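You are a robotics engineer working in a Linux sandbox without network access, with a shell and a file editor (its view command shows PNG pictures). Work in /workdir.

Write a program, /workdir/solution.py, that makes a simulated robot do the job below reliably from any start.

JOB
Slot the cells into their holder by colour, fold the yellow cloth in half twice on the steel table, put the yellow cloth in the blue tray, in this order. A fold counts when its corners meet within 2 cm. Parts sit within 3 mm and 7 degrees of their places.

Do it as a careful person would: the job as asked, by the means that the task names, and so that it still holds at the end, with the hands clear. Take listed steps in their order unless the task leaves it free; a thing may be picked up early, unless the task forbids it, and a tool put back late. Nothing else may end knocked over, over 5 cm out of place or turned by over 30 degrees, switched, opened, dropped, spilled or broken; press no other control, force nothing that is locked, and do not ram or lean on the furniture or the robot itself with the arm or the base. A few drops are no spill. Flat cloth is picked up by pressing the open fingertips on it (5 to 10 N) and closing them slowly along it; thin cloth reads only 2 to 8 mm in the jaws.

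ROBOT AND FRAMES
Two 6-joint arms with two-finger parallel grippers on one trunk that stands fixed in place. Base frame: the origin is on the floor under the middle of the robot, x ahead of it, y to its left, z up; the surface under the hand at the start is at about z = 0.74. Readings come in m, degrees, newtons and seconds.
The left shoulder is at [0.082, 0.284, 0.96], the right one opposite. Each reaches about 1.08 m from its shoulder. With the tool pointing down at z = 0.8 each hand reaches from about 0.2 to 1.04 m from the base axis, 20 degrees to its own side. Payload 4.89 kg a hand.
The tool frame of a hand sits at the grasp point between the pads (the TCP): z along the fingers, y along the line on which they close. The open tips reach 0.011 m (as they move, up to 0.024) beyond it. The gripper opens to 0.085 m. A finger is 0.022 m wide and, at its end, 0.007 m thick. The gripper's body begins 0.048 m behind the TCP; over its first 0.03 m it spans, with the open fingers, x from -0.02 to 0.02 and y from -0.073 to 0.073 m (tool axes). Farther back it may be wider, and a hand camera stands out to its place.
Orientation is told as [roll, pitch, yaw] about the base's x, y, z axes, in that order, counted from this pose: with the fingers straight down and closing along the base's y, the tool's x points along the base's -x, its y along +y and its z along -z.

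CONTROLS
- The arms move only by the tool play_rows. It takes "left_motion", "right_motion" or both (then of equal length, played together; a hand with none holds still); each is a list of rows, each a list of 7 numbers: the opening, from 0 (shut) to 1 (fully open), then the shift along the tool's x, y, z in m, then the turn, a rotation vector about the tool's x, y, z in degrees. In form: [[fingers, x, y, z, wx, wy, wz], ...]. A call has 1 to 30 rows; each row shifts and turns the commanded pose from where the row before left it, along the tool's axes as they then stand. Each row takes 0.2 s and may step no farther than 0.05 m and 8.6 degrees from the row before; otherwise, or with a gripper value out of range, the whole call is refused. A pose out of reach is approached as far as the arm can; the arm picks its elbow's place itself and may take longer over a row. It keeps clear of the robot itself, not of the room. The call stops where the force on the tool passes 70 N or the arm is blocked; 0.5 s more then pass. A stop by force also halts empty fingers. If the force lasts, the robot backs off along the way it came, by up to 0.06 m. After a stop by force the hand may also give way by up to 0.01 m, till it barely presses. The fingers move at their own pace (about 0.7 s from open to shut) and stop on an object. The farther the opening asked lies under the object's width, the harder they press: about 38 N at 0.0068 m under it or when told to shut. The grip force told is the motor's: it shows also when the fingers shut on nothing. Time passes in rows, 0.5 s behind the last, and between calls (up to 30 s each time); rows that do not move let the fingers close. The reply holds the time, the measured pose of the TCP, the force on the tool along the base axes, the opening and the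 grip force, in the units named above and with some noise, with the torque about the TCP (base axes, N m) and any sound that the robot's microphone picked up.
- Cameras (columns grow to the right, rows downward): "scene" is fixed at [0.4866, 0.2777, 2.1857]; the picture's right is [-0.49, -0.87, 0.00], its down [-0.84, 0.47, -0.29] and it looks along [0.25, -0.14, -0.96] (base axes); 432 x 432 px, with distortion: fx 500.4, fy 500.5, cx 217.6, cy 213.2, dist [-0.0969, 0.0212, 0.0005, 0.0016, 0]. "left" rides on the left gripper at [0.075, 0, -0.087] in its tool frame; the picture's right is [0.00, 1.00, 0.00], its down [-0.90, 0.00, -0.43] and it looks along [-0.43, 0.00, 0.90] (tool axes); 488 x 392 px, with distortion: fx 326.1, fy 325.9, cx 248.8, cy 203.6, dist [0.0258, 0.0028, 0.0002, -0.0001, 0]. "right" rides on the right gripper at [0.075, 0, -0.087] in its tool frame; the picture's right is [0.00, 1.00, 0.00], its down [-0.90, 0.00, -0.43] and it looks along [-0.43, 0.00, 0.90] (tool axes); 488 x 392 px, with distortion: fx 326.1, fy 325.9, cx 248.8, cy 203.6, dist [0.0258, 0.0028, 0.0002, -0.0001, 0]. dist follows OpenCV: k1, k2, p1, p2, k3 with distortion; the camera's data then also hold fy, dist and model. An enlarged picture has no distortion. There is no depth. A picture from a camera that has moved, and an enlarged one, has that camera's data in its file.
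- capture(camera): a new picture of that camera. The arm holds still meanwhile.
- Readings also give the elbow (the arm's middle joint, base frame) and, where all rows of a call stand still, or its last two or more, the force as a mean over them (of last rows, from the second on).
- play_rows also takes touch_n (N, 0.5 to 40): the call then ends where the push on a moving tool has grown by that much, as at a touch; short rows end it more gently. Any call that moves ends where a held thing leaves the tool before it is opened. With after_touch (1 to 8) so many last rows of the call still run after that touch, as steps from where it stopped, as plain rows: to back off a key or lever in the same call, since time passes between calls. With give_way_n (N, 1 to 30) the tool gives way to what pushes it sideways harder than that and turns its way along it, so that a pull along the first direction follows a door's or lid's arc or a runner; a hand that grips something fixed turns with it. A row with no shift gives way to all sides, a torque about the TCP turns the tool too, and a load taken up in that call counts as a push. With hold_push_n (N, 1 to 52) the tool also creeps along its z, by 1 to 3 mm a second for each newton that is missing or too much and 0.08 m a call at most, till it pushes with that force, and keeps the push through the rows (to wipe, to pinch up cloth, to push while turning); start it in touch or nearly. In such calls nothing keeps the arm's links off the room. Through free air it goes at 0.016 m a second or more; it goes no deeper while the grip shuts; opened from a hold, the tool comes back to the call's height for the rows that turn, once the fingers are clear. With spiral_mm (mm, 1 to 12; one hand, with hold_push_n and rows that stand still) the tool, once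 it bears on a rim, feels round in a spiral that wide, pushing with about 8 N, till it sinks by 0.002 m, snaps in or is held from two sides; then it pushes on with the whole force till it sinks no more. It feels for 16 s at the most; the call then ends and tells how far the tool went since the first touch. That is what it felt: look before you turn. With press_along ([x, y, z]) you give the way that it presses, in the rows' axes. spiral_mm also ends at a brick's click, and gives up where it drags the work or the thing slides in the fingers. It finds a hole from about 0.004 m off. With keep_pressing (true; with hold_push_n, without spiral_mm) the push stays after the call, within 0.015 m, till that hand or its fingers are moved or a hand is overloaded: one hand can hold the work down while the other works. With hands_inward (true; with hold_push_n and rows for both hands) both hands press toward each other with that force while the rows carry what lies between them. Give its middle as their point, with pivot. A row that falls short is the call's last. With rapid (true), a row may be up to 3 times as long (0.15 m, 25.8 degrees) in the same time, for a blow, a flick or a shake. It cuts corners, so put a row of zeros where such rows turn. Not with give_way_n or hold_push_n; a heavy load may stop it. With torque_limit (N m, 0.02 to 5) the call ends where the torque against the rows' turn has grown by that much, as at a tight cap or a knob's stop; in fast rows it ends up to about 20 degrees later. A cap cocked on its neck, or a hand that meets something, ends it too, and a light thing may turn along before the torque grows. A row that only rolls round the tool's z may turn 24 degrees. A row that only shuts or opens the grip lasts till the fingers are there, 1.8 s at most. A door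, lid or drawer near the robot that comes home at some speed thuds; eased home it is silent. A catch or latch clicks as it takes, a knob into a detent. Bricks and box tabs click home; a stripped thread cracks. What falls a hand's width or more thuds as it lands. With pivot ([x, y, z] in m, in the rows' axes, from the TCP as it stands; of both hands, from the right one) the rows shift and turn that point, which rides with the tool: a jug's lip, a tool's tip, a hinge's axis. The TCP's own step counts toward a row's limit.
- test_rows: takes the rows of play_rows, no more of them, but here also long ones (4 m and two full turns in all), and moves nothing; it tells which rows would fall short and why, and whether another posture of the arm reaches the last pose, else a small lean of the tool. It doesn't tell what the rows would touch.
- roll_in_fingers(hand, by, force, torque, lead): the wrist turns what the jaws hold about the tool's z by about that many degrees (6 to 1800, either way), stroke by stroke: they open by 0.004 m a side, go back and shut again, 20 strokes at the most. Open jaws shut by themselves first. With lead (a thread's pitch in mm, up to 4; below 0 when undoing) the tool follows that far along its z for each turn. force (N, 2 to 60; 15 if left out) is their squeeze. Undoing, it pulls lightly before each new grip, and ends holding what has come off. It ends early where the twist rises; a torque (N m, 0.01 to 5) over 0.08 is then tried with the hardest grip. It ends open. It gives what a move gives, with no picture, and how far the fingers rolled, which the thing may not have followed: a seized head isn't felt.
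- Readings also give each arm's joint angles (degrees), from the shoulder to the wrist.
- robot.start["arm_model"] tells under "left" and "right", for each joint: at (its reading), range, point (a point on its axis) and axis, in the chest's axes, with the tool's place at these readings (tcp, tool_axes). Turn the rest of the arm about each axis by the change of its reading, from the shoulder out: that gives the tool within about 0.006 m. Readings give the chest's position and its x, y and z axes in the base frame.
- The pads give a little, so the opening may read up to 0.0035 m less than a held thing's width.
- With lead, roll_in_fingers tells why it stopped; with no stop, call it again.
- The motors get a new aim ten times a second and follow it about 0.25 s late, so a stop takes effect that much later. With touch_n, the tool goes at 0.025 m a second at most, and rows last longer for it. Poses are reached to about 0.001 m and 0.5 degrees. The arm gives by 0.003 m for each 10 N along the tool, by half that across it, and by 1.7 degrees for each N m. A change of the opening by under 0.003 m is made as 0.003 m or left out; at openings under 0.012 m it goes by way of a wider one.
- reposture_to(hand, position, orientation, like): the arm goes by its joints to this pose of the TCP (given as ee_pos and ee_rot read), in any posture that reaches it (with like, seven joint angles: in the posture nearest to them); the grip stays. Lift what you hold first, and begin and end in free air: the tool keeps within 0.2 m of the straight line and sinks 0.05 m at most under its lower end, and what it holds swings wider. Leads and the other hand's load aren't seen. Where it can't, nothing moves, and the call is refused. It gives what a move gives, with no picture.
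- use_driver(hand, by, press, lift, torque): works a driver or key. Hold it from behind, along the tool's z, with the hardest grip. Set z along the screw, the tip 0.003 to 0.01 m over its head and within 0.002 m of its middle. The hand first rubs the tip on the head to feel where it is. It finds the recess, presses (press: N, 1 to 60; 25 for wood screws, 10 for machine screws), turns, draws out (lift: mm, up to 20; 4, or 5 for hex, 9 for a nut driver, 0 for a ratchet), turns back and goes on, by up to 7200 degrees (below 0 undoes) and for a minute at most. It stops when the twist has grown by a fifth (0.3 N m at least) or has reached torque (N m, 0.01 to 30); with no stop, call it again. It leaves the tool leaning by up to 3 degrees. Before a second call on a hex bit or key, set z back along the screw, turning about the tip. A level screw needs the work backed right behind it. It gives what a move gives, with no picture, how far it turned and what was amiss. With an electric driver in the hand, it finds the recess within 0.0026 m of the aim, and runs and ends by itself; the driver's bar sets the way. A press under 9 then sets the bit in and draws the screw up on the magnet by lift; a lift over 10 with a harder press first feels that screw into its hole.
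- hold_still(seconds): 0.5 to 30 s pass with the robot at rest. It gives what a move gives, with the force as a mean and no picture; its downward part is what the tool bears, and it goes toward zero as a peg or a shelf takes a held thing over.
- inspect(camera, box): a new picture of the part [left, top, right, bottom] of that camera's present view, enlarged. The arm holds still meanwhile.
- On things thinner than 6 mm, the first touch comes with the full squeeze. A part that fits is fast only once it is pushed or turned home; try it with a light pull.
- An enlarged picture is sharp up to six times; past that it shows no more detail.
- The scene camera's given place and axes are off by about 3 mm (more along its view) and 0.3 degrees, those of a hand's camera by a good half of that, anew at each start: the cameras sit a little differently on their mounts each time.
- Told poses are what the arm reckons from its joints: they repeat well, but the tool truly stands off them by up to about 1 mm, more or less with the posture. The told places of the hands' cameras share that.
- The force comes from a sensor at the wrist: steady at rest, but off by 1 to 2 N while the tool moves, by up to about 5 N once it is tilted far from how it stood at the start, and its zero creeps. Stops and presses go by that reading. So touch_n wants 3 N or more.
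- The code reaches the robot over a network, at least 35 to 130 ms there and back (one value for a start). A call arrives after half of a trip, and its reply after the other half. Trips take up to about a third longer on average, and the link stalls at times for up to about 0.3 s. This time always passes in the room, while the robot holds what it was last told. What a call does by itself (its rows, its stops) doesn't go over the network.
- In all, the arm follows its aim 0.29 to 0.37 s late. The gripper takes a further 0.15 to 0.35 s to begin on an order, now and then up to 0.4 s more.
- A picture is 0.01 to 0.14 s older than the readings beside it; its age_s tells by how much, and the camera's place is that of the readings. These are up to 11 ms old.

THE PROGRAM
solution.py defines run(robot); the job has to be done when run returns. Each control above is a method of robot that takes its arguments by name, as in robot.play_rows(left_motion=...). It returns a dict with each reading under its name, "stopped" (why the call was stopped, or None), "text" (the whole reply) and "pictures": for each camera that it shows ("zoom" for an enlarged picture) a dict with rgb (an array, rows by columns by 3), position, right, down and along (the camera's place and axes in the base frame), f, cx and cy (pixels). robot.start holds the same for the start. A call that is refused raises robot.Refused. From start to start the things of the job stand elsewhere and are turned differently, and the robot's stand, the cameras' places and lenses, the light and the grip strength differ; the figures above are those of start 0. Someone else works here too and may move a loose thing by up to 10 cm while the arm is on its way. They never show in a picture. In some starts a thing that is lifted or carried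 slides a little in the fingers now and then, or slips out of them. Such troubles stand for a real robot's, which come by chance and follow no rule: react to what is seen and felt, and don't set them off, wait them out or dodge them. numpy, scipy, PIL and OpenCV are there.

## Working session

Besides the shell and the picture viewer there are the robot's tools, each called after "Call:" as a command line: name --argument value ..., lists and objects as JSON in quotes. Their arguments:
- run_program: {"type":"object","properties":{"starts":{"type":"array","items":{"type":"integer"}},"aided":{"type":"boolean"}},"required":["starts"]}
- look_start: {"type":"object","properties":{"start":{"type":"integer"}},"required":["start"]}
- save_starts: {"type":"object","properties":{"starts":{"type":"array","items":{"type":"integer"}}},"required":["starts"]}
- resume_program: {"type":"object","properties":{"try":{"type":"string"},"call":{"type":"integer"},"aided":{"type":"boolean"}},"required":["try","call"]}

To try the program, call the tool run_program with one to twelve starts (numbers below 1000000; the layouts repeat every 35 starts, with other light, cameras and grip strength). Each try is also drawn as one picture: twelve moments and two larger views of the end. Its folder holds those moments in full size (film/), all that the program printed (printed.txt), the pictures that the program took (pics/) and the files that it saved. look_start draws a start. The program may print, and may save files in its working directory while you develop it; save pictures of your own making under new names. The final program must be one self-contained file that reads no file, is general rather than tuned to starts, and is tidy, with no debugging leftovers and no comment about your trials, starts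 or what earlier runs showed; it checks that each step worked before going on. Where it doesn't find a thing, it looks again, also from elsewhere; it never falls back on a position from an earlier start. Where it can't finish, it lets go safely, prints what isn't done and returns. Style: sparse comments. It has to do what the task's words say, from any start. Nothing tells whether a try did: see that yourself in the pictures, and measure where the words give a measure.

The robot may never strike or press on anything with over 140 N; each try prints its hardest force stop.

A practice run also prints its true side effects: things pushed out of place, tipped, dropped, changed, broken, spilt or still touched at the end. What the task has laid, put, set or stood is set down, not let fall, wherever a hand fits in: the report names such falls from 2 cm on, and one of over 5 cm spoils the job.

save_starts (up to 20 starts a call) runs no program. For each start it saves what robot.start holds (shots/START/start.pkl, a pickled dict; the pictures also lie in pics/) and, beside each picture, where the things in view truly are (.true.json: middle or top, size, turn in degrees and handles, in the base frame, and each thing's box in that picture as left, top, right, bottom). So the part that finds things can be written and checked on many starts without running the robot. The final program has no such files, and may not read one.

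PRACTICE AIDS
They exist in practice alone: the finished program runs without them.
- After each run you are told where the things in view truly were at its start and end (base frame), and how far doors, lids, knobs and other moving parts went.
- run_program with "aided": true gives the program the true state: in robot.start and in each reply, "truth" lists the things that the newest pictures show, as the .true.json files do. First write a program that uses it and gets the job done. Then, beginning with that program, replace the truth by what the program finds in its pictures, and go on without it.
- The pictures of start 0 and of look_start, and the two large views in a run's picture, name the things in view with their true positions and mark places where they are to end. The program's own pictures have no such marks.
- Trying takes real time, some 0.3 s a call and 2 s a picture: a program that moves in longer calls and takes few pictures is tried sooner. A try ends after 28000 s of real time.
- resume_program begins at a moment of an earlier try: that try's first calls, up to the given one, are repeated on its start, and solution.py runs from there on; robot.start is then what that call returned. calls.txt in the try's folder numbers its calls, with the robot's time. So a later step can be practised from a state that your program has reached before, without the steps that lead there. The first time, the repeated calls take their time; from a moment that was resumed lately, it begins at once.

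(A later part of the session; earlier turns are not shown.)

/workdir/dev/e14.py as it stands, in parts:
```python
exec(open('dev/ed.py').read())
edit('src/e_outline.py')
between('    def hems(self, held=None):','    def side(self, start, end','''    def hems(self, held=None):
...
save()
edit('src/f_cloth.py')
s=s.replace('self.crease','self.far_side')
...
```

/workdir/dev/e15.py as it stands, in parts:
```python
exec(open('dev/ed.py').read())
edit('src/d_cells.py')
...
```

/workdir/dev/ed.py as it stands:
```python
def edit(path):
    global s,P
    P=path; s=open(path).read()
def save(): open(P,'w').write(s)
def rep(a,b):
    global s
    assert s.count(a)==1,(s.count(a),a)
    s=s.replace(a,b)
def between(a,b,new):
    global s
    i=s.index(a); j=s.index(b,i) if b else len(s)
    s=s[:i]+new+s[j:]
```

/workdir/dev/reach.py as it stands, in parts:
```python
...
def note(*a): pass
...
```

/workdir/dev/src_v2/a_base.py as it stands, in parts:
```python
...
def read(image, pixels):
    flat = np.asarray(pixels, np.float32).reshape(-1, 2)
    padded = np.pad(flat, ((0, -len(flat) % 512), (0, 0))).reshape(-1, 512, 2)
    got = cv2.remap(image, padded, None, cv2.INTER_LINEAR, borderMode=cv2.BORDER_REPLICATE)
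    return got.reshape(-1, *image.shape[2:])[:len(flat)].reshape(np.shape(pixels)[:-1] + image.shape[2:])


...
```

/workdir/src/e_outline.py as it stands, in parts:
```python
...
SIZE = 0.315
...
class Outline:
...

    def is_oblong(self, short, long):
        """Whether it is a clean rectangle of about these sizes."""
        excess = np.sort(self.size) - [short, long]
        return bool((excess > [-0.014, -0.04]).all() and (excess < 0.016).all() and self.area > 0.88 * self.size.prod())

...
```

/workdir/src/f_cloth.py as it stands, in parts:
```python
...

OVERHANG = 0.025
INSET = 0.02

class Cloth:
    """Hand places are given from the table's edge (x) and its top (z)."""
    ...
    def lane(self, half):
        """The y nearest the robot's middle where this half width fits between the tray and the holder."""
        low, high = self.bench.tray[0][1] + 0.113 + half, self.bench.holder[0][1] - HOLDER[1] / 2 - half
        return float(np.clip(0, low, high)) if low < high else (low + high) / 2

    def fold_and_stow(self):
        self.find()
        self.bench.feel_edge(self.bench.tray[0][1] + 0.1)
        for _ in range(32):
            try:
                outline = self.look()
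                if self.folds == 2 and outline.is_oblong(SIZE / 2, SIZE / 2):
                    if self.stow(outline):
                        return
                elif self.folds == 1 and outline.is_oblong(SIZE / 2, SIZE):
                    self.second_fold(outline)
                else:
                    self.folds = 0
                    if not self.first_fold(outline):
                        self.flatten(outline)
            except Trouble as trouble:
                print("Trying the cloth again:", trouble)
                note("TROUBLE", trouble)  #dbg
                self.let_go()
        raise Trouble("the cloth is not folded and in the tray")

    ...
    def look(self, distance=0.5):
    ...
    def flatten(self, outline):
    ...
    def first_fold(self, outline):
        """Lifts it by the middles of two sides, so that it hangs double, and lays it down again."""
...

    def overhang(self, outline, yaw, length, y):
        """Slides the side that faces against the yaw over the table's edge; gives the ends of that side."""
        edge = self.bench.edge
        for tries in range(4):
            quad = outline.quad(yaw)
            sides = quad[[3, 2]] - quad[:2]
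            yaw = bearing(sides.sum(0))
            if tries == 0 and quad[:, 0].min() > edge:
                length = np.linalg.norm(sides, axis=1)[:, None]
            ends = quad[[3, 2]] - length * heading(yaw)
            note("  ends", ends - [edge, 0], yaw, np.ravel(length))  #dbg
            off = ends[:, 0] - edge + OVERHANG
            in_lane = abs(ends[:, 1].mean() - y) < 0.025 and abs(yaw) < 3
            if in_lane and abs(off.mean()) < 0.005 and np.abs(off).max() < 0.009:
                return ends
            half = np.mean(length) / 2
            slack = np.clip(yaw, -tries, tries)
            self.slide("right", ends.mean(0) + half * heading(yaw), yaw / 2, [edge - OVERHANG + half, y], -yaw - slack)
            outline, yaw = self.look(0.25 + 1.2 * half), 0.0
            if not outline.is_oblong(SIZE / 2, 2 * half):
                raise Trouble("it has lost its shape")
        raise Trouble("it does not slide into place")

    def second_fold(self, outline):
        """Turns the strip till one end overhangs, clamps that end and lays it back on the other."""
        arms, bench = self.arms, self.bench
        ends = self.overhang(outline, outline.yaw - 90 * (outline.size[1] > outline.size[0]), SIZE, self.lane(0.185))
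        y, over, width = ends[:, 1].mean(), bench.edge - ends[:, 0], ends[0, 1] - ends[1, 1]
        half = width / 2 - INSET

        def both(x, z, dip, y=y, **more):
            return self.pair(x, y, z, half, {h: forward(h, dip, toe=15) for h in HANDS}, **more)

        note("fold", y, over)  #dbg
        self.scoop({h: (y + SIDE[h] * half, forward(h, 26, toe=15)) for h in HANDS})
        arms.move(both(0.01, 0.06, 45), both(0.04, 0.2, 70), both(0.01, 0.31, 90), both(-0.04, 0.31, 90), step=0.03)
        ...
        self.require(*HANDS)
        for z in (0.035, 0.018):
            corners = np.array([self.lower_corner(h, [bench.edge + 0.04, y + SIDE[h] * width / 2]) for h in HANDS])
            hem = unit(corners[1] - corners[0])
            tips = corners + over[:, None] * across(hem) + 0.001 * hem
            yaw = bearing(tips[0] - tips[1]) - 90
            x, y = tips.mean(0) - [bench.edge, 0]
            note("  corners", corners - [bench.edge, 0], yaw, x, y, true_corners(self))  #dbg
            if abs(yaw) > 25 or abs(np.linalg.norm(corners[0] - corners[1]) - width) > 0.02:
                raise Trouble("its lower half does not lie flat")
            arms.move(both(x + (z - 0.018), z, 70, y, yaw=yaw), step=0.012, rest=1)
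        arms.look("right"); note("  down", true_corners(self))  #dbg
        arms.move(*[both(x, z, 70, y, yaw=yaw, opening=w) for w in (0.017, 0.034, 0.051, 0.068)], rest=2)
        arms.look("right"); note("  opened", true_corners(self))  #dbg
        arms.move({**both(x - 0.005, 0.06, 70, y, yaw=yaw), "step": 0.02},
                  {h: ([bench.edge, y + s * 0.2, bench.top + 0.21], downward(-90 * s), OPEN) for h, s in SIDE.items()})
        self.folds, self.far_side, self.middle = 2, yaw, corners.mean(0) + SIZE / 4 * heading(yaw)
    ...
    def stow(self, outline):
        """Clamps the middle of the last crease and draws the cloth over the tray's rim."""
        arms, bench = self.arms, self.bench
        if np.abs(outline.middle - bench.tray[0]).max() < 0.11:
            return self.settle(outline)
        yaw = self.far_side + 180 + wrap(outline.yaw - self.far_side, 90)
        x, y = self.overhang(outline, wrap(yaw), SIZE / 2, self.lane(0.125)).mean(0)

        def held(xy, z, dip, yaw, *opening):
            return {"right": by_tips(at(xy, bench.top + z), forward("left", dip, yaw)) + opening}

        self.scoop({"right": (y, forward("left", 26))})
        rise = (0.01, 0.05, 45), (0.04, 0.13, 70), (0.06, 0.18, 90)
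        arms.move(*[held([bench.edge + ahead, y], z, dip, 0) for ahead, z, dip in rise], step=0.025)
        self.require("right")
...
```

```bash
cd /workdir && cat > dev/fills.py <<'EOF'
import sys,glob,re,numpy as np
from scipy.spatial.distance import pdist
rows=[]
for d in sorted(sum([glob.glob(f'/workdir/runs/{r}_*') for r in sys.argv[1:]],[])):
    try: L=[re.sub(r' +',' ',l) for l in re.split(r'(?=\[\d+ \d+\] )',open(d+'/log.txt').read().replace('\n',''))]
    except FileNotFoundError: continue
    T=lambda l:np.array(eval(l.split('TRUE')[1])) if 'TRUE' in l else None
    for k,l in enumerate(L):
        kind='f2' if '] opened' in l else 'tray' if '] tray ' in l and 'widths' in L[k-1] else 'f1' if '] first' in l else None
        e=next((x for x in L[k:] if '] look' in x),None)
        if not kind or not e: continue
        size=sorted(float(v) for v in re.findall(r'\[([^\]]*)\]',e)[2].split()); fill=float(e.split('TRUE')[0].split()[-1])
        P=T(e); g=np.nan if P is None else pdist(P).max() if kind!='f1' else np.sort(pdist(P))[1]
        rows.append((kind,fill,size,g,d.split('/')[-1]))
for kind in('f1','f2','tray'):
    R=sorted(r for r in rows if r[0]==kind); print(kind,len(R),'median fill',np.median([r[1] for r in R]))
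    for r in R[:10]+[r for r in R[10:] if r[3]>14]: print('   ',r[1],r[2],'%.0f'%r[3],r[4])
EOF
python3 dev/fills.py 038 039 042 044 046
```

```text
f1 52 median fill 0.9692000000000001
    0.908 [0.156, 0.329] 138 046_start10
    0.9151 [0.171, 0.3338] 33 038_start24
    0.9345 [0.156, 0.318] 9 046_start17
    0.9576 [0.1593, 0.318] 9 044_start21
    0.958 [0.1608, 0.3222] 8 038_start4
    0.9632 [0.1615, 0.3241] 7 038_start6
    0.9635 [0.163, 0.325] 7 042_start29
    0.9641 [0.1596, 0.3247] 17 046_start14
    0.9643 [0.162, 0.322] 7 042_start8
    0.9644 [0.1615, 0.3208] nan 039_start36
    0.9664 [0.1598, 0.3241] 24 046_start27
    0.9675 [0.159, 0.3178] 15 038_start34
    0.9695 [0.159, 0.321] 18 046_start15
    0.9701 [0.161, 0.3228] 16 038_start5
    0.9772 [0.1575, 0.318] 16 046_start17
f2 50 median fill 0.9712000000000001
    0.9544 [0.1617, 0.1659] 25 046_start17
    0.9556 [0.1624, 0.1664] 11 046_start2
    0.9601 [0.1612, 0.1638] 15 046_start0
    0.9606 [0.1598, 0.1663] 13 038_start0
    0.9617 [0.1588, 0.1616] 9 038_start19
    0.9622 [0.157, 0.1652] 10 046_start5
    0.9626 [0.1607, 0.1627] 12 038_start4
    0.9634 [0.1628, 0.1635] 18 038_start24
    0.9643 [0.1588, 0.1618] 12 038_start21
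    0.965 [0.1595, 0.1625] nan 039_start43
    0.9674 [0.16, 0.166] 14 038_start2
    0.9718 [0.1597, 0.1623] 16 038_start5
    0.9739 [0.1564, 0.1596] 25 046_start17
tray 50 median fill 0.9607
    0.8833 [0.1725, 0.1751] 43 046_start17
    0.9193 [0.161, 0.1726] 32 046_start33
    0.9367 [0.1621, 0.1633] 25 046_start0
    0.9404 [0.1646, 0.1693] 16 038_start24
    0.9463 [0.162, 0.163] 16 042_start19
    0.9467 [0.1623, 0.1632] 30 046_start17
    0.9542 [0.1598, 0.162] 12 042_start1
    0.9543 [0.1609, 0.1639] nan 039_start47
    0.9549 [0.1614, 0.162] nan 039_start48
    0.9551 [0.1625, 0.163] 11 038_start2
    0.9565 [0.1618, 0.1653] 15 038_start0
    0.9645 [0.1572, 0.1622] 20 046_start13
    0.9652 [0.1605, 0.1632] 18 038_start34
    0.9675 [0.16, 0.162] 15 038_start5
```

```bash
cd /workdir && rm -rf dev/src_v3 && cp -r src dev/src_v3 && python3 - <<'EOF'
exec(open('dev/ed.py').read())
edit('src/e_outline.py')
rep('''    def is_oblong(self, short, long):
        """Whether it is a clean rectangle of about these sizes."""''','''    def is_oblong(self, short, long, fill=0.88):
        """Whether it fills a rectangle of about these sizes."""''')
rep("self.area > 0.88 * self.size.prod()","self.area > fill * self.size.prod()")
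save()
edit('src/f_cloth.py')
rep("OVERHANG = 0.025\n","")
between("        for _ in range(32):\n","            except Trouble as trouble:\n                print(\"Trying the cloth again",'''        fill = 0.95
        for _ in range(36):
            try:
                outline = self.look()
                if self.folds and not outline.is_oblong(SIZE / 2, SIZE / self.folds, fill):
                    print("The fold is not neat: beginning again.")
                    note("UNTIDY", self.folds)  #dbg
                    self.folds, fill = 0, max(0.9, fill - 0.01)
                if self.folds == 2:
                    if self.stow(outline):
                        return
                elif self.folds == 1:
                    self.second_fold(outline)
                elif not self.first_fold(outline):
                    self.flatten(outline)
''')
rep("def overhang(self, outline, yaw, length, y):","def overhang(self, outline, yaw, length, y, over):")
rep("off = ends[:, 0] - edge + OVERHANG","off = ends[:, 0] - edge + over")
rep("[edge - OVERHANG + half, y]","[edge - over + half, y]")
rep('''        ends = self.overhang(outline, outline.yaw - 90 * (outline.size[1] > outline.size[0]), SIZE, self.lane(0.185))
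''','''        yaw = outline.yaw - 90 * (outline.size[1] > outline.size[0])
        ends = self.overhang(outline, yaw, SIZE, self.lane(0.185), 0.025)
''')
rep("SIZE / 2, self.lane(0.125)).mean(0)","SIZE / 2, self.lane(0.125), 0.021).mean(0)")
rep("corners[1]) - width) > 0.02:","corners[1]) - width) > 0.014:")
save()
edit('dev/sumup.py'); rep("'SLID',","'UNTIDY','SLID',"); save()
EOF
cat > dev/redo.py <<'EOF'

_stow = Cloth.stow
def _stow2(self, outline):
    if np.abs(outline.middle - self.bench.tray[0]).max() < 0.11 and not hasattr(self, "redone"):
        self.redone = True; self.folds = 0
        note("UNTIDY", "forced")
        return False
    return _stow(self, outline)
Cloth.stow = _stow2
EOF
./build.sh dev/full.py dev/redo.py
```

```text
1599 solution.py
```

Call:
run_program --starts '[17,1,3,6,9,11,16,18,22,25,32,21]' --aided true

```text
start 17: the program ran to its end; ended at 1005 s after 488 calls; force stops 0; side effects: none; picture: runs/047_start17/film.png
truly, at the start (base frame, m): red reference cell middle [0.651, 0.322, 0.764], turned 171.0 degrees; orange reference cell middle [0.625, 0.159, 0.764], turned -13.0 degrees; yellow reference cell middle [0.8, 0.025, 0.764], turned 123.0 degrees; green reference cell middle [0.687, 0.35, 0.764], turned -26.0 degrees; blue reference cell middle [0.664, 0.241, 0.764], turned 169.0 degrees; purple reference cell middle [0.706, 0.177, 0.764], turned -169.0 degrees; pink reference cell middle [0.784, 0.207, 0.764], turned -10.0 degrees; white reference cell middle [0.738, 0.37, 0.764], turned 118.0 degrees; grey reference cell middle [0.668, 0.036, 0.764], turned -175.0 degrees; black reference cell middle [0.763, 0.171, 0.764], turned -129.0 degrees; yellow cloth middle [0.799, -0.125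, 0.758], its own corners [[0.819, -0.08, 0.741], [0.855, -0.182, 0.741], [0.779, -0.24, 0.741], [0.694, -0.022, 0.741]], 31% lying open; steel table top [0.974, -0.06, 0.74], turned -90.0 degrees; cel tray top [0.79, -0.4, 0.744], turned -90.0 degrees; wooden cell holder middle [0.86, 0.25, 0.753], turned -90.0 degrees; blue tray middle [0.79, -0.4, 0.751], turned -90.0 degrees
truly, at the end (base frame, m): red reference cell middle [0.878, 0.329, 0.772], turned -91.0 degrees; orange reference cell middle [0.877, 0.289, 0.772], turned -92.0 degrees; yellow reference cell middle [0.876, 0.248, 0.772], turned -91.0 degrees; green reference cell middle [0.875, 0.208, 0.772], turned -90.0 degrees; blue reference cell middle [0.874, 0.169, 0.772], turned -90.0 degrees; purple reference cell middle [0.835, 0.329, 0.772], turned -91.0 degrees; pink reference cell middle [0.834, 0.289, 0.772], turned -91.0 degrees; white reference cell middle [0.833, 0.249, 0.772], turned -91.0 degrees; grey reference cell middle [0.833, 0.209, 0.772], turned -90.0 degrees; black reference cell middle [0.832, 0.169, 0.772], turned -90.0 degrees; yellow cloth middle [0.785, -0.4, 0.749], its own corners [[0.705, -0.329, 0.749], [0.71, -0.324, 0.755], [0.714, -0.323, 0.751], [0.713, -0.323, 0.75]], 26% lying open; steel table top [0.974, -0.06, 0.74], turned -90.0 degrees; cel tray top [0.79, -0.4, 0.744], turned -90.0 degrees; blue tray middle [0.79, -0.4, 0.751], turned -90.0 degrees

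start 1: the program ran to its end; ended at 1019 s after 503 calls; force stops 0; side effects: none; picture: runs/047_start1/film.png
truly, at the start (base frame, m): red reference cell middle [0.859, 0.511, 0.764], turned 95.0 degrees; orange reference cell middle [0.67, 0.192, 0.764], turned 160.0 degrees; yellow reference cell middle [0.74, 0.27, 0.764], turned -51.0 degrees; green reference cell middle [0.722, 0.491, 0.764], turned -72.0 degrees; blue reference cell middle [0.627, 0.205, 0.764], turned 122.0 degrees; purple reference cell middle [0.672, 0.29, 0.764], turned 136.0 degrees; pink reference cell middle [0.86, 0.135, 0.764], turned -57.0 degrees; white reference cell middle [0.689, 0.461, 0.764], turned 90.0 degrees; black reference cell middle [0.633, 0.253, 0.764], turned 58.0 degrees; yellow cloth middle [0.759, -0.023, 0.758], its own corners [[0.753, 0.042, 0.742], [0.835, -0.063, 0.741], [0.778, -0.127, 0.741], [0.608, 0.02, 0.741]], 31% lying open; steel table top [0.974, -0.01, 0.74], turned -90.0 degrees; cel tray top [0.79, -0.35, 0.744], turned -90.0 degrees; wooden cell holder middle [0.86, 0.3, 0.753], turned -90.0 degrees; blue tray middle [0.79, -0.35, 0.751], turned -90.0 degrees
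truly, at the end (base frame, m): orange reference cell middle [0.881, 0.339, 0.772], turned -90.0 degrees; green reference cell middle [0.881, 0.259, 0.772], turned -90.0 degrees; blue reference cell middle [0.881, 0.219, 0.772], turned -90.0 degrees; grey reference cell middle [0.839, 0.259, 0.772], turned -90.0 degrees; black reference cell middle [0.839, 0.219, 0.772], turned -91.0 degrees; yellow cloth middle [0.787, -0.353, 0.748], its own corners [[0.714, -0.274, 0.746], [0.716, -0.276, 0.749], [0.711, -0.279, 0.749], [0.712, -0.285, 0.745]], 26% lying open; steel table top [0.974, -0.01, 0.74], turned -90.0 degrees; cel tray top [0.79, -0.35, 0.744], turned -90.0 degrees; blue tray middle [0.79, -0.35, 0.751], turned -90.0 degrees
Trying the cloth again: a hand fell short of its goal
Trying the cloth again: stopped in row 2 (right hand): the held thing left the tool; the commanded pose is now the measured one

start 3: the program ran to its end; ended at 907 s after 438 calls; force stops 0; side effects: none; picture: runs/047_start3/film.png
truly, at the start (base frame, m): red reference cell middle [0.843, 0.384, 0.764], turned 149.0 degrees; orange reference cell middle [0.708, 0.18, 0.764], turned 61.0 degrees; yellow reference cell middle [0.843, -0.005, 0.764], turned 94.0 degrees; green reference cell middle [0.668, 0.222, 0.764], turned 102.0 degrees; blue reference cell middle [0.711, 0.052, 0.764], turned 117.0 degrees; purple reference cell middle [0.829, 0.172, 0.764], turned -167.0 degrees; pink reference cell middle [0.757, 0.104, 0.764], turned 64.0 degrees; white reference cell middle [0.765, 0.287, 0.764], turned -21.0 degrees; grey reference cell middle [0.805, 0.107, 0.764], turned -85.0 degrees; black reference cell middle [0.757, 0.226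, 0.764], turned -89.0 degrees; yellow cloth middle [0.87, -0.147, 0.756], its own corners [[0.876, -0.113, 0.741], [0.947, -0.179, 0.741], [0.89, -0.246, 0.741], [0.739, -0.064, 0.741]], 31% lying open; steel table top [1.024, -0.11, 0.74], turned -90.0 degrees; cel tray top [0.84, -0.45, 0.744], turned -90.0 degrees; wooden cell holder middle [0.91, 0.2, 0.753], turned -90.0 degrees; blue tray middle [0.84, -0.45, 0.751], turned -90.0 degrees
truly, at the end (base frame, m): red reference cell middle [0.935, 0.279, 0.772], turned -91.0 degrees; orange reference cell middle [0.934, 0.239, 0.772], turned -90.0 degrees; yellow reference cell middle [0.934, 0.199, 0.772], turned -91.0 degrees; green reference cell middle [0.934, 0.16, 0.772], turned -90.0 degrees; blue reference cell middle [0.933, 0.12, 0.772], turned -90.0 degrees; purple reference cell middle [0.892, 0.28, 0.772], turned -90.0 degrees; pink reference cell middle [0.892, 0.24, 0.772], turned -90.0 degrees; white reference cell middle [0.892, 0.2, 0.772], turned -90.0 degrees; grey reference cell middle [0.891, 0.16, 0.772], turned -89.0 degrees; black reference cell middle [0.891, 0.121, 0.772], turned -90.0 degrees; yellow cloth middle [0.838, -0.447, 0.748], its own corners [[0.759, -0.374, 0.749], [0.764, -0.374, 0.745], [0.766, -0.37, 0.747], [0.766, -0.369, 0.749]], 27% lying open; steel table top [1.024, -0.11, 0.74], turned -90.0 degrees; cel tray top [0.84, -0.45, 0.744], turned -90.0 degrees

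start 6: the program ran to its end; ended at 903 s after 438 calls; force stops 0; side effects: none; picture: runs/047_start6/film.png
truly, at the start (base frame, m): red reference cell middle [0.743, 0.354, 0.764], turned 6.0 degrees; orange reference cell middle [0.819, 0.481, 0.764], turned 132.0 degrees; yellow reference cell middle [0.833, 0.265, 0.764], turned 70.0 degrees; green reference cell middle [0.809, 0.551, 0.764], turned 152.0 degrees; blue reference cell middle [0.791, 0.377, 0.764], turned -122.0 degrees; purple reference cell middle [0.72, 0.411, 0.764], turned 61.0 degrees; pink reference cell middle [0.798, 0.262, 0.764], turned -124.0 degrees; white reference cell middle [0.793, 0.418, 0.764], turned -19.0 degrees; grey reference cell middle [0.805, 0.203, 0.764], turned 92.0 degrees; black reference cell middle [0.824, 0.333, 0.764], turned -99.0 degrees; yellow cloth middle [0.885, -0.003, 0.759], its own corners [[0.896, 0.045, 0.741], [0.941, -0.061, 0.741], [0.881, -0.102, 0.741], [0.774, 0.098, 0.741]], 31% lying open; steel table top [1.074, 0.04, 0.74], turned -90.0 degrees; cel tray top [0.89, -0.3, 0.744], turned -90.0 degrees
truly, at the end (base frame, m): red reference cell middle [0.98, 0.429, 0.772], turned -91.0 degrees; orange reference cell middle [0.98, 0.389, 0.772], turned -91.0 degrees; yellow reference cell middle [0.979, 0.349, 0.772], turned -90.0 degrees; green reference cell middle [0.979, 0.309, 0.772], turned -91.0 degrees; blue reference cell middle [0.979, 0.269, 0.772], turned -91.0 degrees; purple reference cell middle [0.937, 0.429, 0.772], turned -90.0 degrees; pink reference cell middle [0.937, 0.389, 0.772], turned -90.0 degrees; white reference cell middle [0.937, 0.349, 0.772], turned -91.0 degrees;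 grey reference cell middle [0.937, 0.309, 0.772], turned -90.0 degrees; black reference cell middle [0.937, 0.269, 0.772], turned -90.0 degrees; yellow cloth middle [0.903, -0.293, 0.748], its own corners [[0.838, -0.207, 0.748], [0.84, -0.209, 0.75], [0.838, -0.208, 0.751], [0.838, -0.212, 0.745]], 26% lying open; steel table top [1.074, 0.04, 0.74], turned -90.0 degrees; cel tray top [0.908, -0.293, 0.744], turned -97.0 degrees

start 9: the program ran to its end; ended at 1015 s after 493 calls; force stops 0; side effects: none; picture: runs/047_start9/film.png
truly, at the start (base frame, m): red reference cell middle [0.762, 0.387, 0.764], turned 150.0 degrees; orange reference cell middle [0.721, 0.317, 0.764], turned -127.0 degrees; yellow reference cell middle [0.682, 0.049, 0.764], turned -44.0 degrees; green reference cell middle [0.611, 0.241, 0.764], turned -164.0 degrees; blue reference cell middle [0.653, 0.101, 0.764], turned -112.0 degrees; purple reference cell middle [0.737, 0.151, 0.764], turned 129.0 degrees; pink reference cell middle [0.768, 0.049, 0.764], turned 81.0 degrees; white reference cell middle [0.672, 0.185, 0.764], turned 38.0 degrees; grey reference cell middle [0.635, 0.168, 0.764], turned 136.0 degrees; black reference cell middle [0.707, 0.237, 0.764], turned -127.0 degrees; yellow cloth middle [0.75, -0.092, 0.758], its own corners [[0.778, -0.056, 0.741], [0.801, -0.164, 0.741], [0.725, -0.211, 0.741], [0.64, 0.015, 0.742]], 31% lying open; steel table top [0.974, -0.11, 0.74], turned -90.0 degrees; cel tray top [0.79, -0.45, 0.744], turned -90.0 degrees; blue tray middle [0.79, -0.45, 0.751], turned -90.0 degrees; wooden cell holder middle [0.86, 0.2, 0.753], turned -90.0 degrees
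truly, at the end (base frame, m): red reference cell middle [0.883, 0.281, 0.772], turned -90.0 degrees; orange reference cell middle [0.883, 0.241, 0.772], turned -90.0 degrees; yellow reference cell middle [0.883, 0.2, 0.772], turned -90.0 degrees; green reference cell middle [0.882, 0.16, 0.772], turned -90.0 degrees; blue reference cell middle [0.882, 0.12, 0.772], turned -90.0 degrees; purple reference cell middle [0.84, 0.281, 0.772], turned -90.0 degrees; pink reference cell middle [0.84, 0.241, 0.772], turned -90.0 degrees; white reference cell middle [0.84, 0.2, 0.772], turned -90.0 degrees; grey reference cell middle [0.84, 0.161, 0.772], turned -91.0 degrees; black reference cell middle [0.84, 0.12, 0.772], turned -90.0 degrees; yellow cloth middle [0.785, -0.453, 0.748], its own corners [[0.709, -0.376, 0.749], [0.715, -0.376, 0.75], [0.708, -0.379, 0.751], [0.711, -0.38, 0.746]], 26% lying open; steel table top [0.974, -0.11, 0.74], turned -90.0 degrees; cel tray top [0.79, -0.45, 0.744], turned -90.0 degrees; blue tray middle [0.79, -0.45, 0.751], turned -90.0 degrees

start 11: the program ran to its end; ended at 1860 s after 823 calls; force stops 2, the hardest at 89 N; side effects: cel tray was pushed out of place; picture: runs/047_start11/film.png
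truly, at the start (base frame, m): red reference cell middle [0.801, 0.476, 0.764], turned 172.0 degrees; orange reference cell middle [0.693, 0.227, 0.764], turned -113.0 degrees; yellow reference cell middle [0.792, 0.177, 0.764], turned 60.0 degrees; green reference cell middle [0.667, 0.537, 0.764], turned 4.0 degrees; blue reference cell middle [0.679, 0.189, 0.764], turned 63.0 degrees; purple reference cell middle [0.784, 0.389, 0.764], turned -13.0 degrees; pink reference cell middle [0.831, 0.222, 0.764], turned 136.0 degrees; white reference cell middle [0.719, 0.462, 0.764], turned 177.0 degrees; grey reference cell middle [0.617, 0.285, 0.764], turned 158.0 degrees; black reference cell middle [0.722, 0.263, 0.764], turned -155.0 degrees; yellow cloth middle [0.753, -0.034, 0.758], its own corners [[0.757, 0.004, 0.741], [0.83, -0.068, 0.741], [0.763, -0.16, 0.741], [0.598, 0.015, 0.741]], 32% lying open; steel table top [0.974, 0.04, 0.74], turned -90.0 degrees; cel tray top [0.79, -0.3, 0.744], turned -90.0 degrees; wooden cell holder middle [0.86, 0.35, 0.753], turned -90.0 degrees; blue tray middle [0.79, -0.3, 0.751], turned -90.0 degrees
truly, at the end (base frame, m): red reference cell middle [0.884, 0.43, 0.772], turned -90.0 degrees; orange reference cell middle [0.884, 0.39, 0.772], turned -90.0 degrees; yellow reference cell middle [0.885, 0.35, 0.772], turned -90.0 degrees; green reference cell middle [0.884, 0.309, 0.772], turned -90.0 degrees; blue reference cell middle [0.884, 0.27, 0.772], turned -90.0 degrees; purple reference cell middle [0.842, 0.429, 0.772], turned -90.0 degrees; pink reference cell middle [0.843, 0.39, 0.772], turned -90.0 degrees; white reference cell middle [0.842, 0.349, 0.772], turned -90.0 degrees; grey reference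 cell middle [0.842, 0.309, 0.772], turned -90.0 degrees; black reference cell middle [0.843, 0.27, 0.772], turned -90.0 degrees; yellow cloth middle [0.843, -0.019, 0.753], its own corners [[0.76, -0.016, 0.755], [0.738, -0.049, 0.745], [0.78, 0.029, 0.751], [0.768, 0.011, 0.744]], 23% lying open; steel table top [0.974, 0.04, 0.74], turned -90.0 degrees; cel tray top [0.632, -0.015, 0.004], turned -70.0 degrees
Trying the cloth again: stopped in row 8 (left hand): the force on the tool passed its limit at 71 N (the readings are from after the stop); the commanded pose is now the measured one
Trying the cloth again: the tray is not in sight
The fold is not neat: beginning again.
Trying the cloth again: it is not in the fingers
Trying the cloth again: the tray is not in sight
The fold is not neat: beginning again.
Trying the cloth again: it has moved
GAVE UP the cloth is not folded and in the tray

start 16: the program ran to its end; ended at 949 s after 458 calls; force stops 0; side effects: none; picture: runs/047_start16/film.png
truly, at the start (base frame, m): red reference cell middle [0.812, 0.563, 0.764], turned -3.0 degrees; orange reference cell middle [0.764, 0.471, 0.764], turned -123.0 degrees; yellow reference cell middle [0.788, 0.297, 0.764], turned 160.0 degrees; green reference cell middle [0.688, 0.488, 0.764], turned -166.0 degrees; blue reference cell middle [0.667, 0.241, 0.764], turned 60.0 degrees; purple reference cell middle [0.612, 0.296, 0.764], turned -166.0 degrees; pink reference cell middle [0.721, 0.356, 0.764], turned -171.0 degrees; white reference cell middle [0.644, 0.366, 0.764], turned -61.0 degrees; grey reference cell middle [0.706, 0.137, 0.764], turned -145.0 degrees; black reference cell middle [0.735, 0.257, 0.764], turned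 -75.0 degrees; yellow cloth middle [0.78, -0.036, 0.758], its own corners [[0.8, 0.0, 0.741], [0.832, -0.101, 0.741], [0.767, -0.138, 0.741], [0.689, 0.083, 0.741]], 31% lying open; steel table top [0.974, 0.04, 0.74], turned -90.0 degrees; cel tray top [0.79, -0.3, 0.744], turned -90.0 degrees
truly, at the end (base frame, m): red reference cell middle [0.883, 0.429, 0.772], turned -91.0 degrees; orange reference cell middle [0.883, 0.389, 0.772], turned -91.0 degrees; yellow reference cell middle [0.882, 0.349, 0.772], turned -91.0 degrees; green reference cell middle [0.882, 0.309, 0.772], turned -90.0 degrees; blue reference cell middle [0.882, 0.27, 0.772], turned -90.0 degrees; purple reference cell middle [0.841, 0.43, 0.772], turned -90.0 degrees; pink reference cell middle [0.84, 0.39, 0.772], turned -91.0 degrees; white reference cell middle [0.84, 0.349, 0.772], turned -91.0 degrees; grey reference cell middle [0.84, 0.31, 0.772], turned -90.0 degrees; black reference cell middle [0.84, 0.27, 0.772], turned -90.0 degrees; yellow cloth middle [0.789, -0.302, 0.748], its own corners [[0.716, -0.228, 0.747], [0.716, -0.227, 0.749], [0.71, -0.229, 0.749], [0.713, -0.232, 0.746]], 26% lying open; steel table top [0.974, 0.04, 0.74], turned -90.0 degrees; cel tray top [0.79, -0.3, 0.744], turned -90.0 degrees

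start 18: the program ran to its end; ended at 1730 s after 838 calls; force stops 0; side effects: none; picture: runs/047_start18/film.png
truly, at the start (base frame, m): red reference cell middle [0.897, 0.324, 0.764], turned -119.0 degrees; orange reference cell middle [0.694, 0.11, 0.764], turned 44.0 degrees; yellow reference cell middle [0.81, 0.018, 0.764], turned 83.0 degrees; green reference cell middle [0.677, 0.302, 0.764], turned -121.0 degrees; blue reference cell middle [0.776, 0.052, 0.764], turned 172.0 degrees; purple reference cell middle [0.736, 0.121, 0.764], turned -82.0 degrees; pink reference cell middle [0.925, -0.019, 0.764], turned -79.0 degrees; white reference cell middle [0.793, 0.273, 0.764], turned 152.0 degrees; grey reference cell middle [0.757, -0.058, 0.764], turned -47.0 degrees; black reference cell middle [0.793, 0.124, 0.764], turned -99.0 degrees; yellow cloth middle [0.844, -0.207, 0.756], its own corners [[0.846, -0.15, 0.741], [0.916, -0.247, 0.741], [0.852, -0.325, 0.741], [0.7, -0.141, 0.741]], 33% lying open; steel table top [1.024, -0.16, 0.74], turned -90.0 degrees; cel tray top [0.84, -0.5, 0.744], turned -90.0 degrees; blue tray middle [0.84, -0.5, 0.751], turned -90.0 degrees; wooden cell holder middle [0.91, 0.15, 0.753], turned -90.0 degrees
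truly, at the end (base frame, m): red reference cell middle [0.93, 0.23, 0.772], turned -90.0 degrees; orange reference cell middle [0.931, 0.19, 0.772], turned -90.0 degrees; yellow reference cell middle [0.931, 0.15, 0.772], turned -90.0 degrees; green reference cell middle [0.931, 0.11, 0.772], turned -90.0 degrees; blue reference cell middle [0.931, 0.07, 0.772], turned -89.0 degrees; purple reference cell middle [0.888, 0.229, 0.772], turned -90.0 degrees; pink reference cell middle [0.888, 0.19, 0.772], turned -90.0 degrees; white reference cell middle [0.889, 0.15, 0.772], turned -90.0 degrees; grey reference cell middle [0.889, 0.11, 0.772], turned -90.0 degrees; black reference cell middle [0.889, 0.07, 0.772], turned -90.0 degrees; yellow cloth middle [0.831, -0.132, 0.751], its own corners [[0.645, -0.183, 0.741], [0.761, -0.053, 0.741], [0.862, -0.053, 0.741], [0.892, -0.144, 0.741]], 40% lying open; steel table top [1.024, -0.16, 0.74], turned -90.0 degrees; cel tray top [0.84, -0.5, 0.744], turned -90.0 degrees
The fold is not neat: beginning again.
The fold is not neat: beginning again.
Trying the cloth again: it is not in the fingers
The fold is not neat: beginning again.
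Trying the cloth again: the two pinches are too close together
Trying the cloth again: it is not in the fingers
GAVE UP the cloth is not folded and in the tray

start 22: the program ran to its end; ended at 861 s after 424 calls; force stops 0; side effects: none; picture: runs/047_start22/film.png
truly, at the start (base frame, m): red reference cell middle [0.676, 0.312, 0.764], turned -23.0 degrees; orange reference cell middle [0.712, 0.326, 0.764], turned 180.0 degrees; yellow reference cell middle [0.634, 0.057, 0.764], turned 162.0 degrees; green reference cell middle [0.615, 0.319, 0.764], turned 74.0 degrees; blue reference cell middle [0.735, 0.098, 0.764], turned 173.0 degrees; purple reference cell middle [0.812, 0.331, 0.764], turned 47.0 degrees; pink reference cell middle [0.775, 0.238, 0.764], turned 105.0 degrees; white reference cell middle [0.665, 0.204, 0.764], turned -66.0 degrees; grey reference cell middle [0.729, 0.156, 0.764], turned -41.0 degrees; black reference cell middle [0.688, 0.174, 0.764], turned -7.0 degrees; yellow cloth middle [0.757, -0.149, 0.759], its own corners [[0.75, -0.098, 0.741], [0.844, -0.176, 0.741], [0.798, -0.243, 0.741], [0.607, -0.095, 0.741]], 31% lying open; steel table top [0.974, -0.11, 0.74], turned -90.0 degrees; cel tray top [0.79, -0.45, 0.744], turned -90.0 degrees
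truly, at the end (base frame, m): red reference cell middle [0.884, 0.28, 0.772], turned -91.0 degrees; orange reference cell middle [0.884, 0.239, 0.772], turned -91.0 degrees; yellow reference cell middle [0.884, 0.199, 0.772], turned -91.0 degrees; green reference cell middle [0.884, 0.16, 0.772], turned -91.0 degrees; blue reference cell middle [0.884, 0.119, 0.772], turned -91.0 degrees; purple reference cell middle [0.842, 0.279, 0.772], turned -90.0 degrees; pink reference cell middle [0.842, 0.239, 0.772], turned -90.0 degrees; white reference cell middle [0.842, 0.199, 0.772], turned -90.0 degrees; grey reference cell middle [0.842, 0.159, 0.772], turned -90.0 degrees; black reference cell middle [0.842, 0.12, 0.772], turned -91.0 degrees; yellow cloth middle [0.792, -0.455, 0.748], its own corners [[0.719, -0.378, 0.747], [0.726, -0.374, 0.749], [0.721, -0.378, 0.755], [0.72, -0.382, 0.745]], 26% lying open; steel table top [0.974, -0.11, 0.74], turned -90.0 degrees; cel tray top [0.79, -0.45, 0.744], turned -90.0 degrees; blue tray middle [0.79, -0.45, 0.751], turned -90.0 degrees

start 25: the program ran to its end; ended at 1737 s after 740 calls; force stops 0; side effects: none; picture: runs/047_start25/film.png
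truly, at the start (base frame, m): red reference cell middle [0.766, 0.481, 0.764], turned 35.0 degrees; orange reference cell middle [0.642, 0.212, 0.764], turned -25.0 degrees; yellow reference cell middle [0.676, 0.139, 0.764], turned -87.0 degrees; green reference cell middle [0.653, 0.348, 0.764], turned -29.0 degrees; blue reference cell middle [0.584, 0.196, 0.764], turned 56.0 degrees; purple reference cell middle [0.8, 0.459, 0.764], turned -12.0 degrees; pink reference cell middle [0.783, 0.153, 0.764], turned -125.0 degrees; white reference cell middle [0.603, 0.301, 0.764], turned -6.0 degrees; grey reference cell middle [0.668, 0.08, 0.764], turned -157.0 degrees; black reference cell middle [0.76, 0.235, 0.764], turned 63.0 degrees; yellow cloth middle [0.823, -0.039, 0.76], its own corners [[0.845, -0.013, 0.741], [0.855, -0.11, 0.741], [0.78, -0.134, 0.741], [0.731, 0.074, 0.742]], 30% lying open; steel table top [0.974, -0.06, 0.74], turned -90.0 degrees; cel tray top [0.79, -0.4, 0.744], turned -90.0 degrees; blue tray middle [0.79, -0.4, 0.751], turned -90.0 degrees
truly, at the end (base frame, m): green reference cell middle [0.881, 0.21, 0.772], turned -90.0 degrees; blue reference cell middle [0.881, 0.17, 0.772], turned -90.0 degrees; grey reference cell middle [0.839, 0.21, 0.772], turned -89.0 degrees; black reference cell middle [0.839, 0.169, 0.772], turned -90.0 degrees; yellow cloth middle [0.756, -0.031, 0.742], its own corners [[0.858, -0.184, 0.748], [0.606, -0.184, 0.741], [0.606, 0.121, 0.741], [0.857, 0.123, 0.75]], 90% lying open; steel table top [0.974, -0.06, 0.74], turned -90.0 degrees; cel tray top [0.79, -0.4, 0.744], turned -90.0 degrees; blue tray middle [0.79, -0.4, 0.751], turned -90.0 degrees
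Trying the cloth again: it has moved
Trying the cloth again: it has moved
GAVE UP the cloth is not folded and in the tray

start 32: the program ran to its end; ended at 1835 s after 836 calls; force stops 0; side effects: none; picture: runs/047_start32/film.png
truly, at the start (base frame, m): red reference cell middle [0.804, 0.536, 0.764], turned 121.0 degrees; orange reference cell middle [0.706, 0.35, 0.764], turned -28.0 degrees; yellow reference cell middle [0.856, 0.104, 0.764], turned 25.0 degrees; green reference cell middle [0.687, 0.484, 0.764], turned 6.0 degrees; blue reference cell middle [0.667, 0.218, 0.764], turned -28.0 degrees; purple reference cell middle [0.753, 0.355, 0.764], turned 124.0 degrees; pink reference cell middle [0.717, 0.29, 0.764], turned -99.0 degrees; white reference cell middle [0.607, 0.39, 0.764], turned -152.0 degrees; grey reference cell middle [0.712, 0.21, 0.764], turned 33.0 degrees; black reference cell middle [0.789, 0.232, 0.764], turned -111.0 degrees; yellow cloth middle [0.773, -0.055, 0.757], its own corners [[0.776, -0.015, 0.741], [0.847, -0.104, 0.741], [0.772, -0.161, 0.741], [0.64, 0.026, 0.741]], 33% lying open; steel table top [0.974, -0.01, 0.74], turned -90.0 degrees; cel tray top [0.79, -0.35, 0.744], turned -90.0 degrees; wooden cell holder middle [0.86, 0.3, 0.753], turned -90.0 degrees; blue tray middle [0.79, -0.35, 0.751], turned -90.0 degrees
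truly, at the end (base frame, m): red reference cell middle [0.88, 0.38, 0.772], turned -91.0 degrees; orange reference cell middle [0.88, 0.34, 0.772], turned -91.0 degrees; yellow reference cell middle [0.879, 0.301, 0.772], turned -91.0 degrees; green reference cell middle [0.878, 0.26, 0.772], turned -91.0 degrees; blue reference cell middle [0.878, 0.221, 0.772], turned -91.0 degrees; pink reference cell middle [0.837, 0.341, 0.772], turned -91.0 degrees; white reference cell middle [0.837, 0.301, 0.772], turned -91.0 degrees; grey reference cell middle [0.837, 0.261, 0.772], turned -91.0 degrees; black reference cell middle [0.836, 0.222, 0.772], turned -90.0 degrees; yellow cloth middle [0.794, -0.353, 0.748], its own corners [[0.723, -0.272, 0.747], [0.727, -0.274, 0.745], [0.716, -0.281, 0.745], [0.721, -0.28, 0.748]], 25% lying open; steel table top [0.974, -0.01, 0.74], turned -90.0 degrees; cel tray top [0.79, -0.35, 0.744], turned -90.0 degrees; blue tray middle [0.79, -0.35, 0.751], turned -90.0 degrees
Trying a cell again: it is not where it was
Trying a cell again: it is not where it was
Trying the cloth again: its lower half does not lie flat
The fold is not neat: beginning again.
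The fold is not neat: beginning again.
Trying the cloth again: it has moved

start 21: the program ran to its end; ended at 1487 s after 696 calls; force stops 0; side effects: none; picture: runs/047_start21/film.png
truly, at the start (base frame, m): red reference cell middle [0.79, 0.455, 0.764], turned 120.0 degrees; orange reference cell middle [0.734, 0.154, 0.764], turned 1.0 degrees; green reference cell middle [0.673, 0.329, 0.764], turned 85.0 degrees; blue reference cell middle [0.709, 0.055, 0.764], turned -72.0 degrees; purple reference cell middle [0.785, 0.216, 0.764], turned -52.0 degrees; pink reference cell middle [0.804, 0.114, 0.764], turned -103.0 degrees; white reference cell middle [0.771, 0.405, 0.764], turned -126.0 degrees; grey reference cell middle [0.81, 0.027, 0.764], turned 32.0 degrees; black reference cell middle [0.732, 0.109, 0.764], turned 71.0 degrees; yellow cloth middle [0.804, -0.074, 0.759], its own corners [[0.824, -0.05, 0.742], [0.814, -0.153, 0.741], [0.784, -0.179, 0.741], [0.706, 0.027, 0.768]], 29% lying open; steel table top [0.974, -0.06, 0.74], turned -90.0 degrees; cel tray top [0.79, -0.4, 0.744], turned -90.0 degrees; wooden cell holder middle [0.86, 0.25, 0.753], turned -90.0 degrees; blue tray middle [0.79, -0.4, 0.751], turned -90.0 degrees
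truly, at the end (base frame, m): red reference cell middle [0.884, 0.329, 0.772], turned -90.0 degrees; orange reference cell middle [0.884, 0.289, 0.772], turned -90.0 degrees; yellow reference cell middle [0.884, 0.249, 0.772], turned -90.0 degrees; green reference cell middle [0.884, 0.209, 0.772], turned -90.0 degrees; purple reference cell middle [0.842, 0.33, 0.772], turned -90.0 degrees; pink reference cell middle [0.842, 0.289, 0.772], turned -90.0 degrees; white reference cell middle [0.842, 0.249, 0.772], turned -90.0 degrees; grey reference cell middle [0.842, 0.209, 0.772], turned -90.0 degrees; yellow cloth middle [0.792, -0.4, 0.748], its own corners [[0.715, -0.326, 0.75], [0.719, -0.324, 0.75], [0.719, -0.325, 0.747], [0.717, -0.33, 0.746]], 26% lying open; steel table top [0.974, -0.06, 0.74], turned -90.0 degrees; cel tray top [0.79, -0.4, 0.744], turned -90.0 degrees; blue tray middle [0.79, -0.4, 0.751], turned -90.0 degrees
Trying the cloth again: its lower half does not lie flat
The fold is not neat: beginning again.
```

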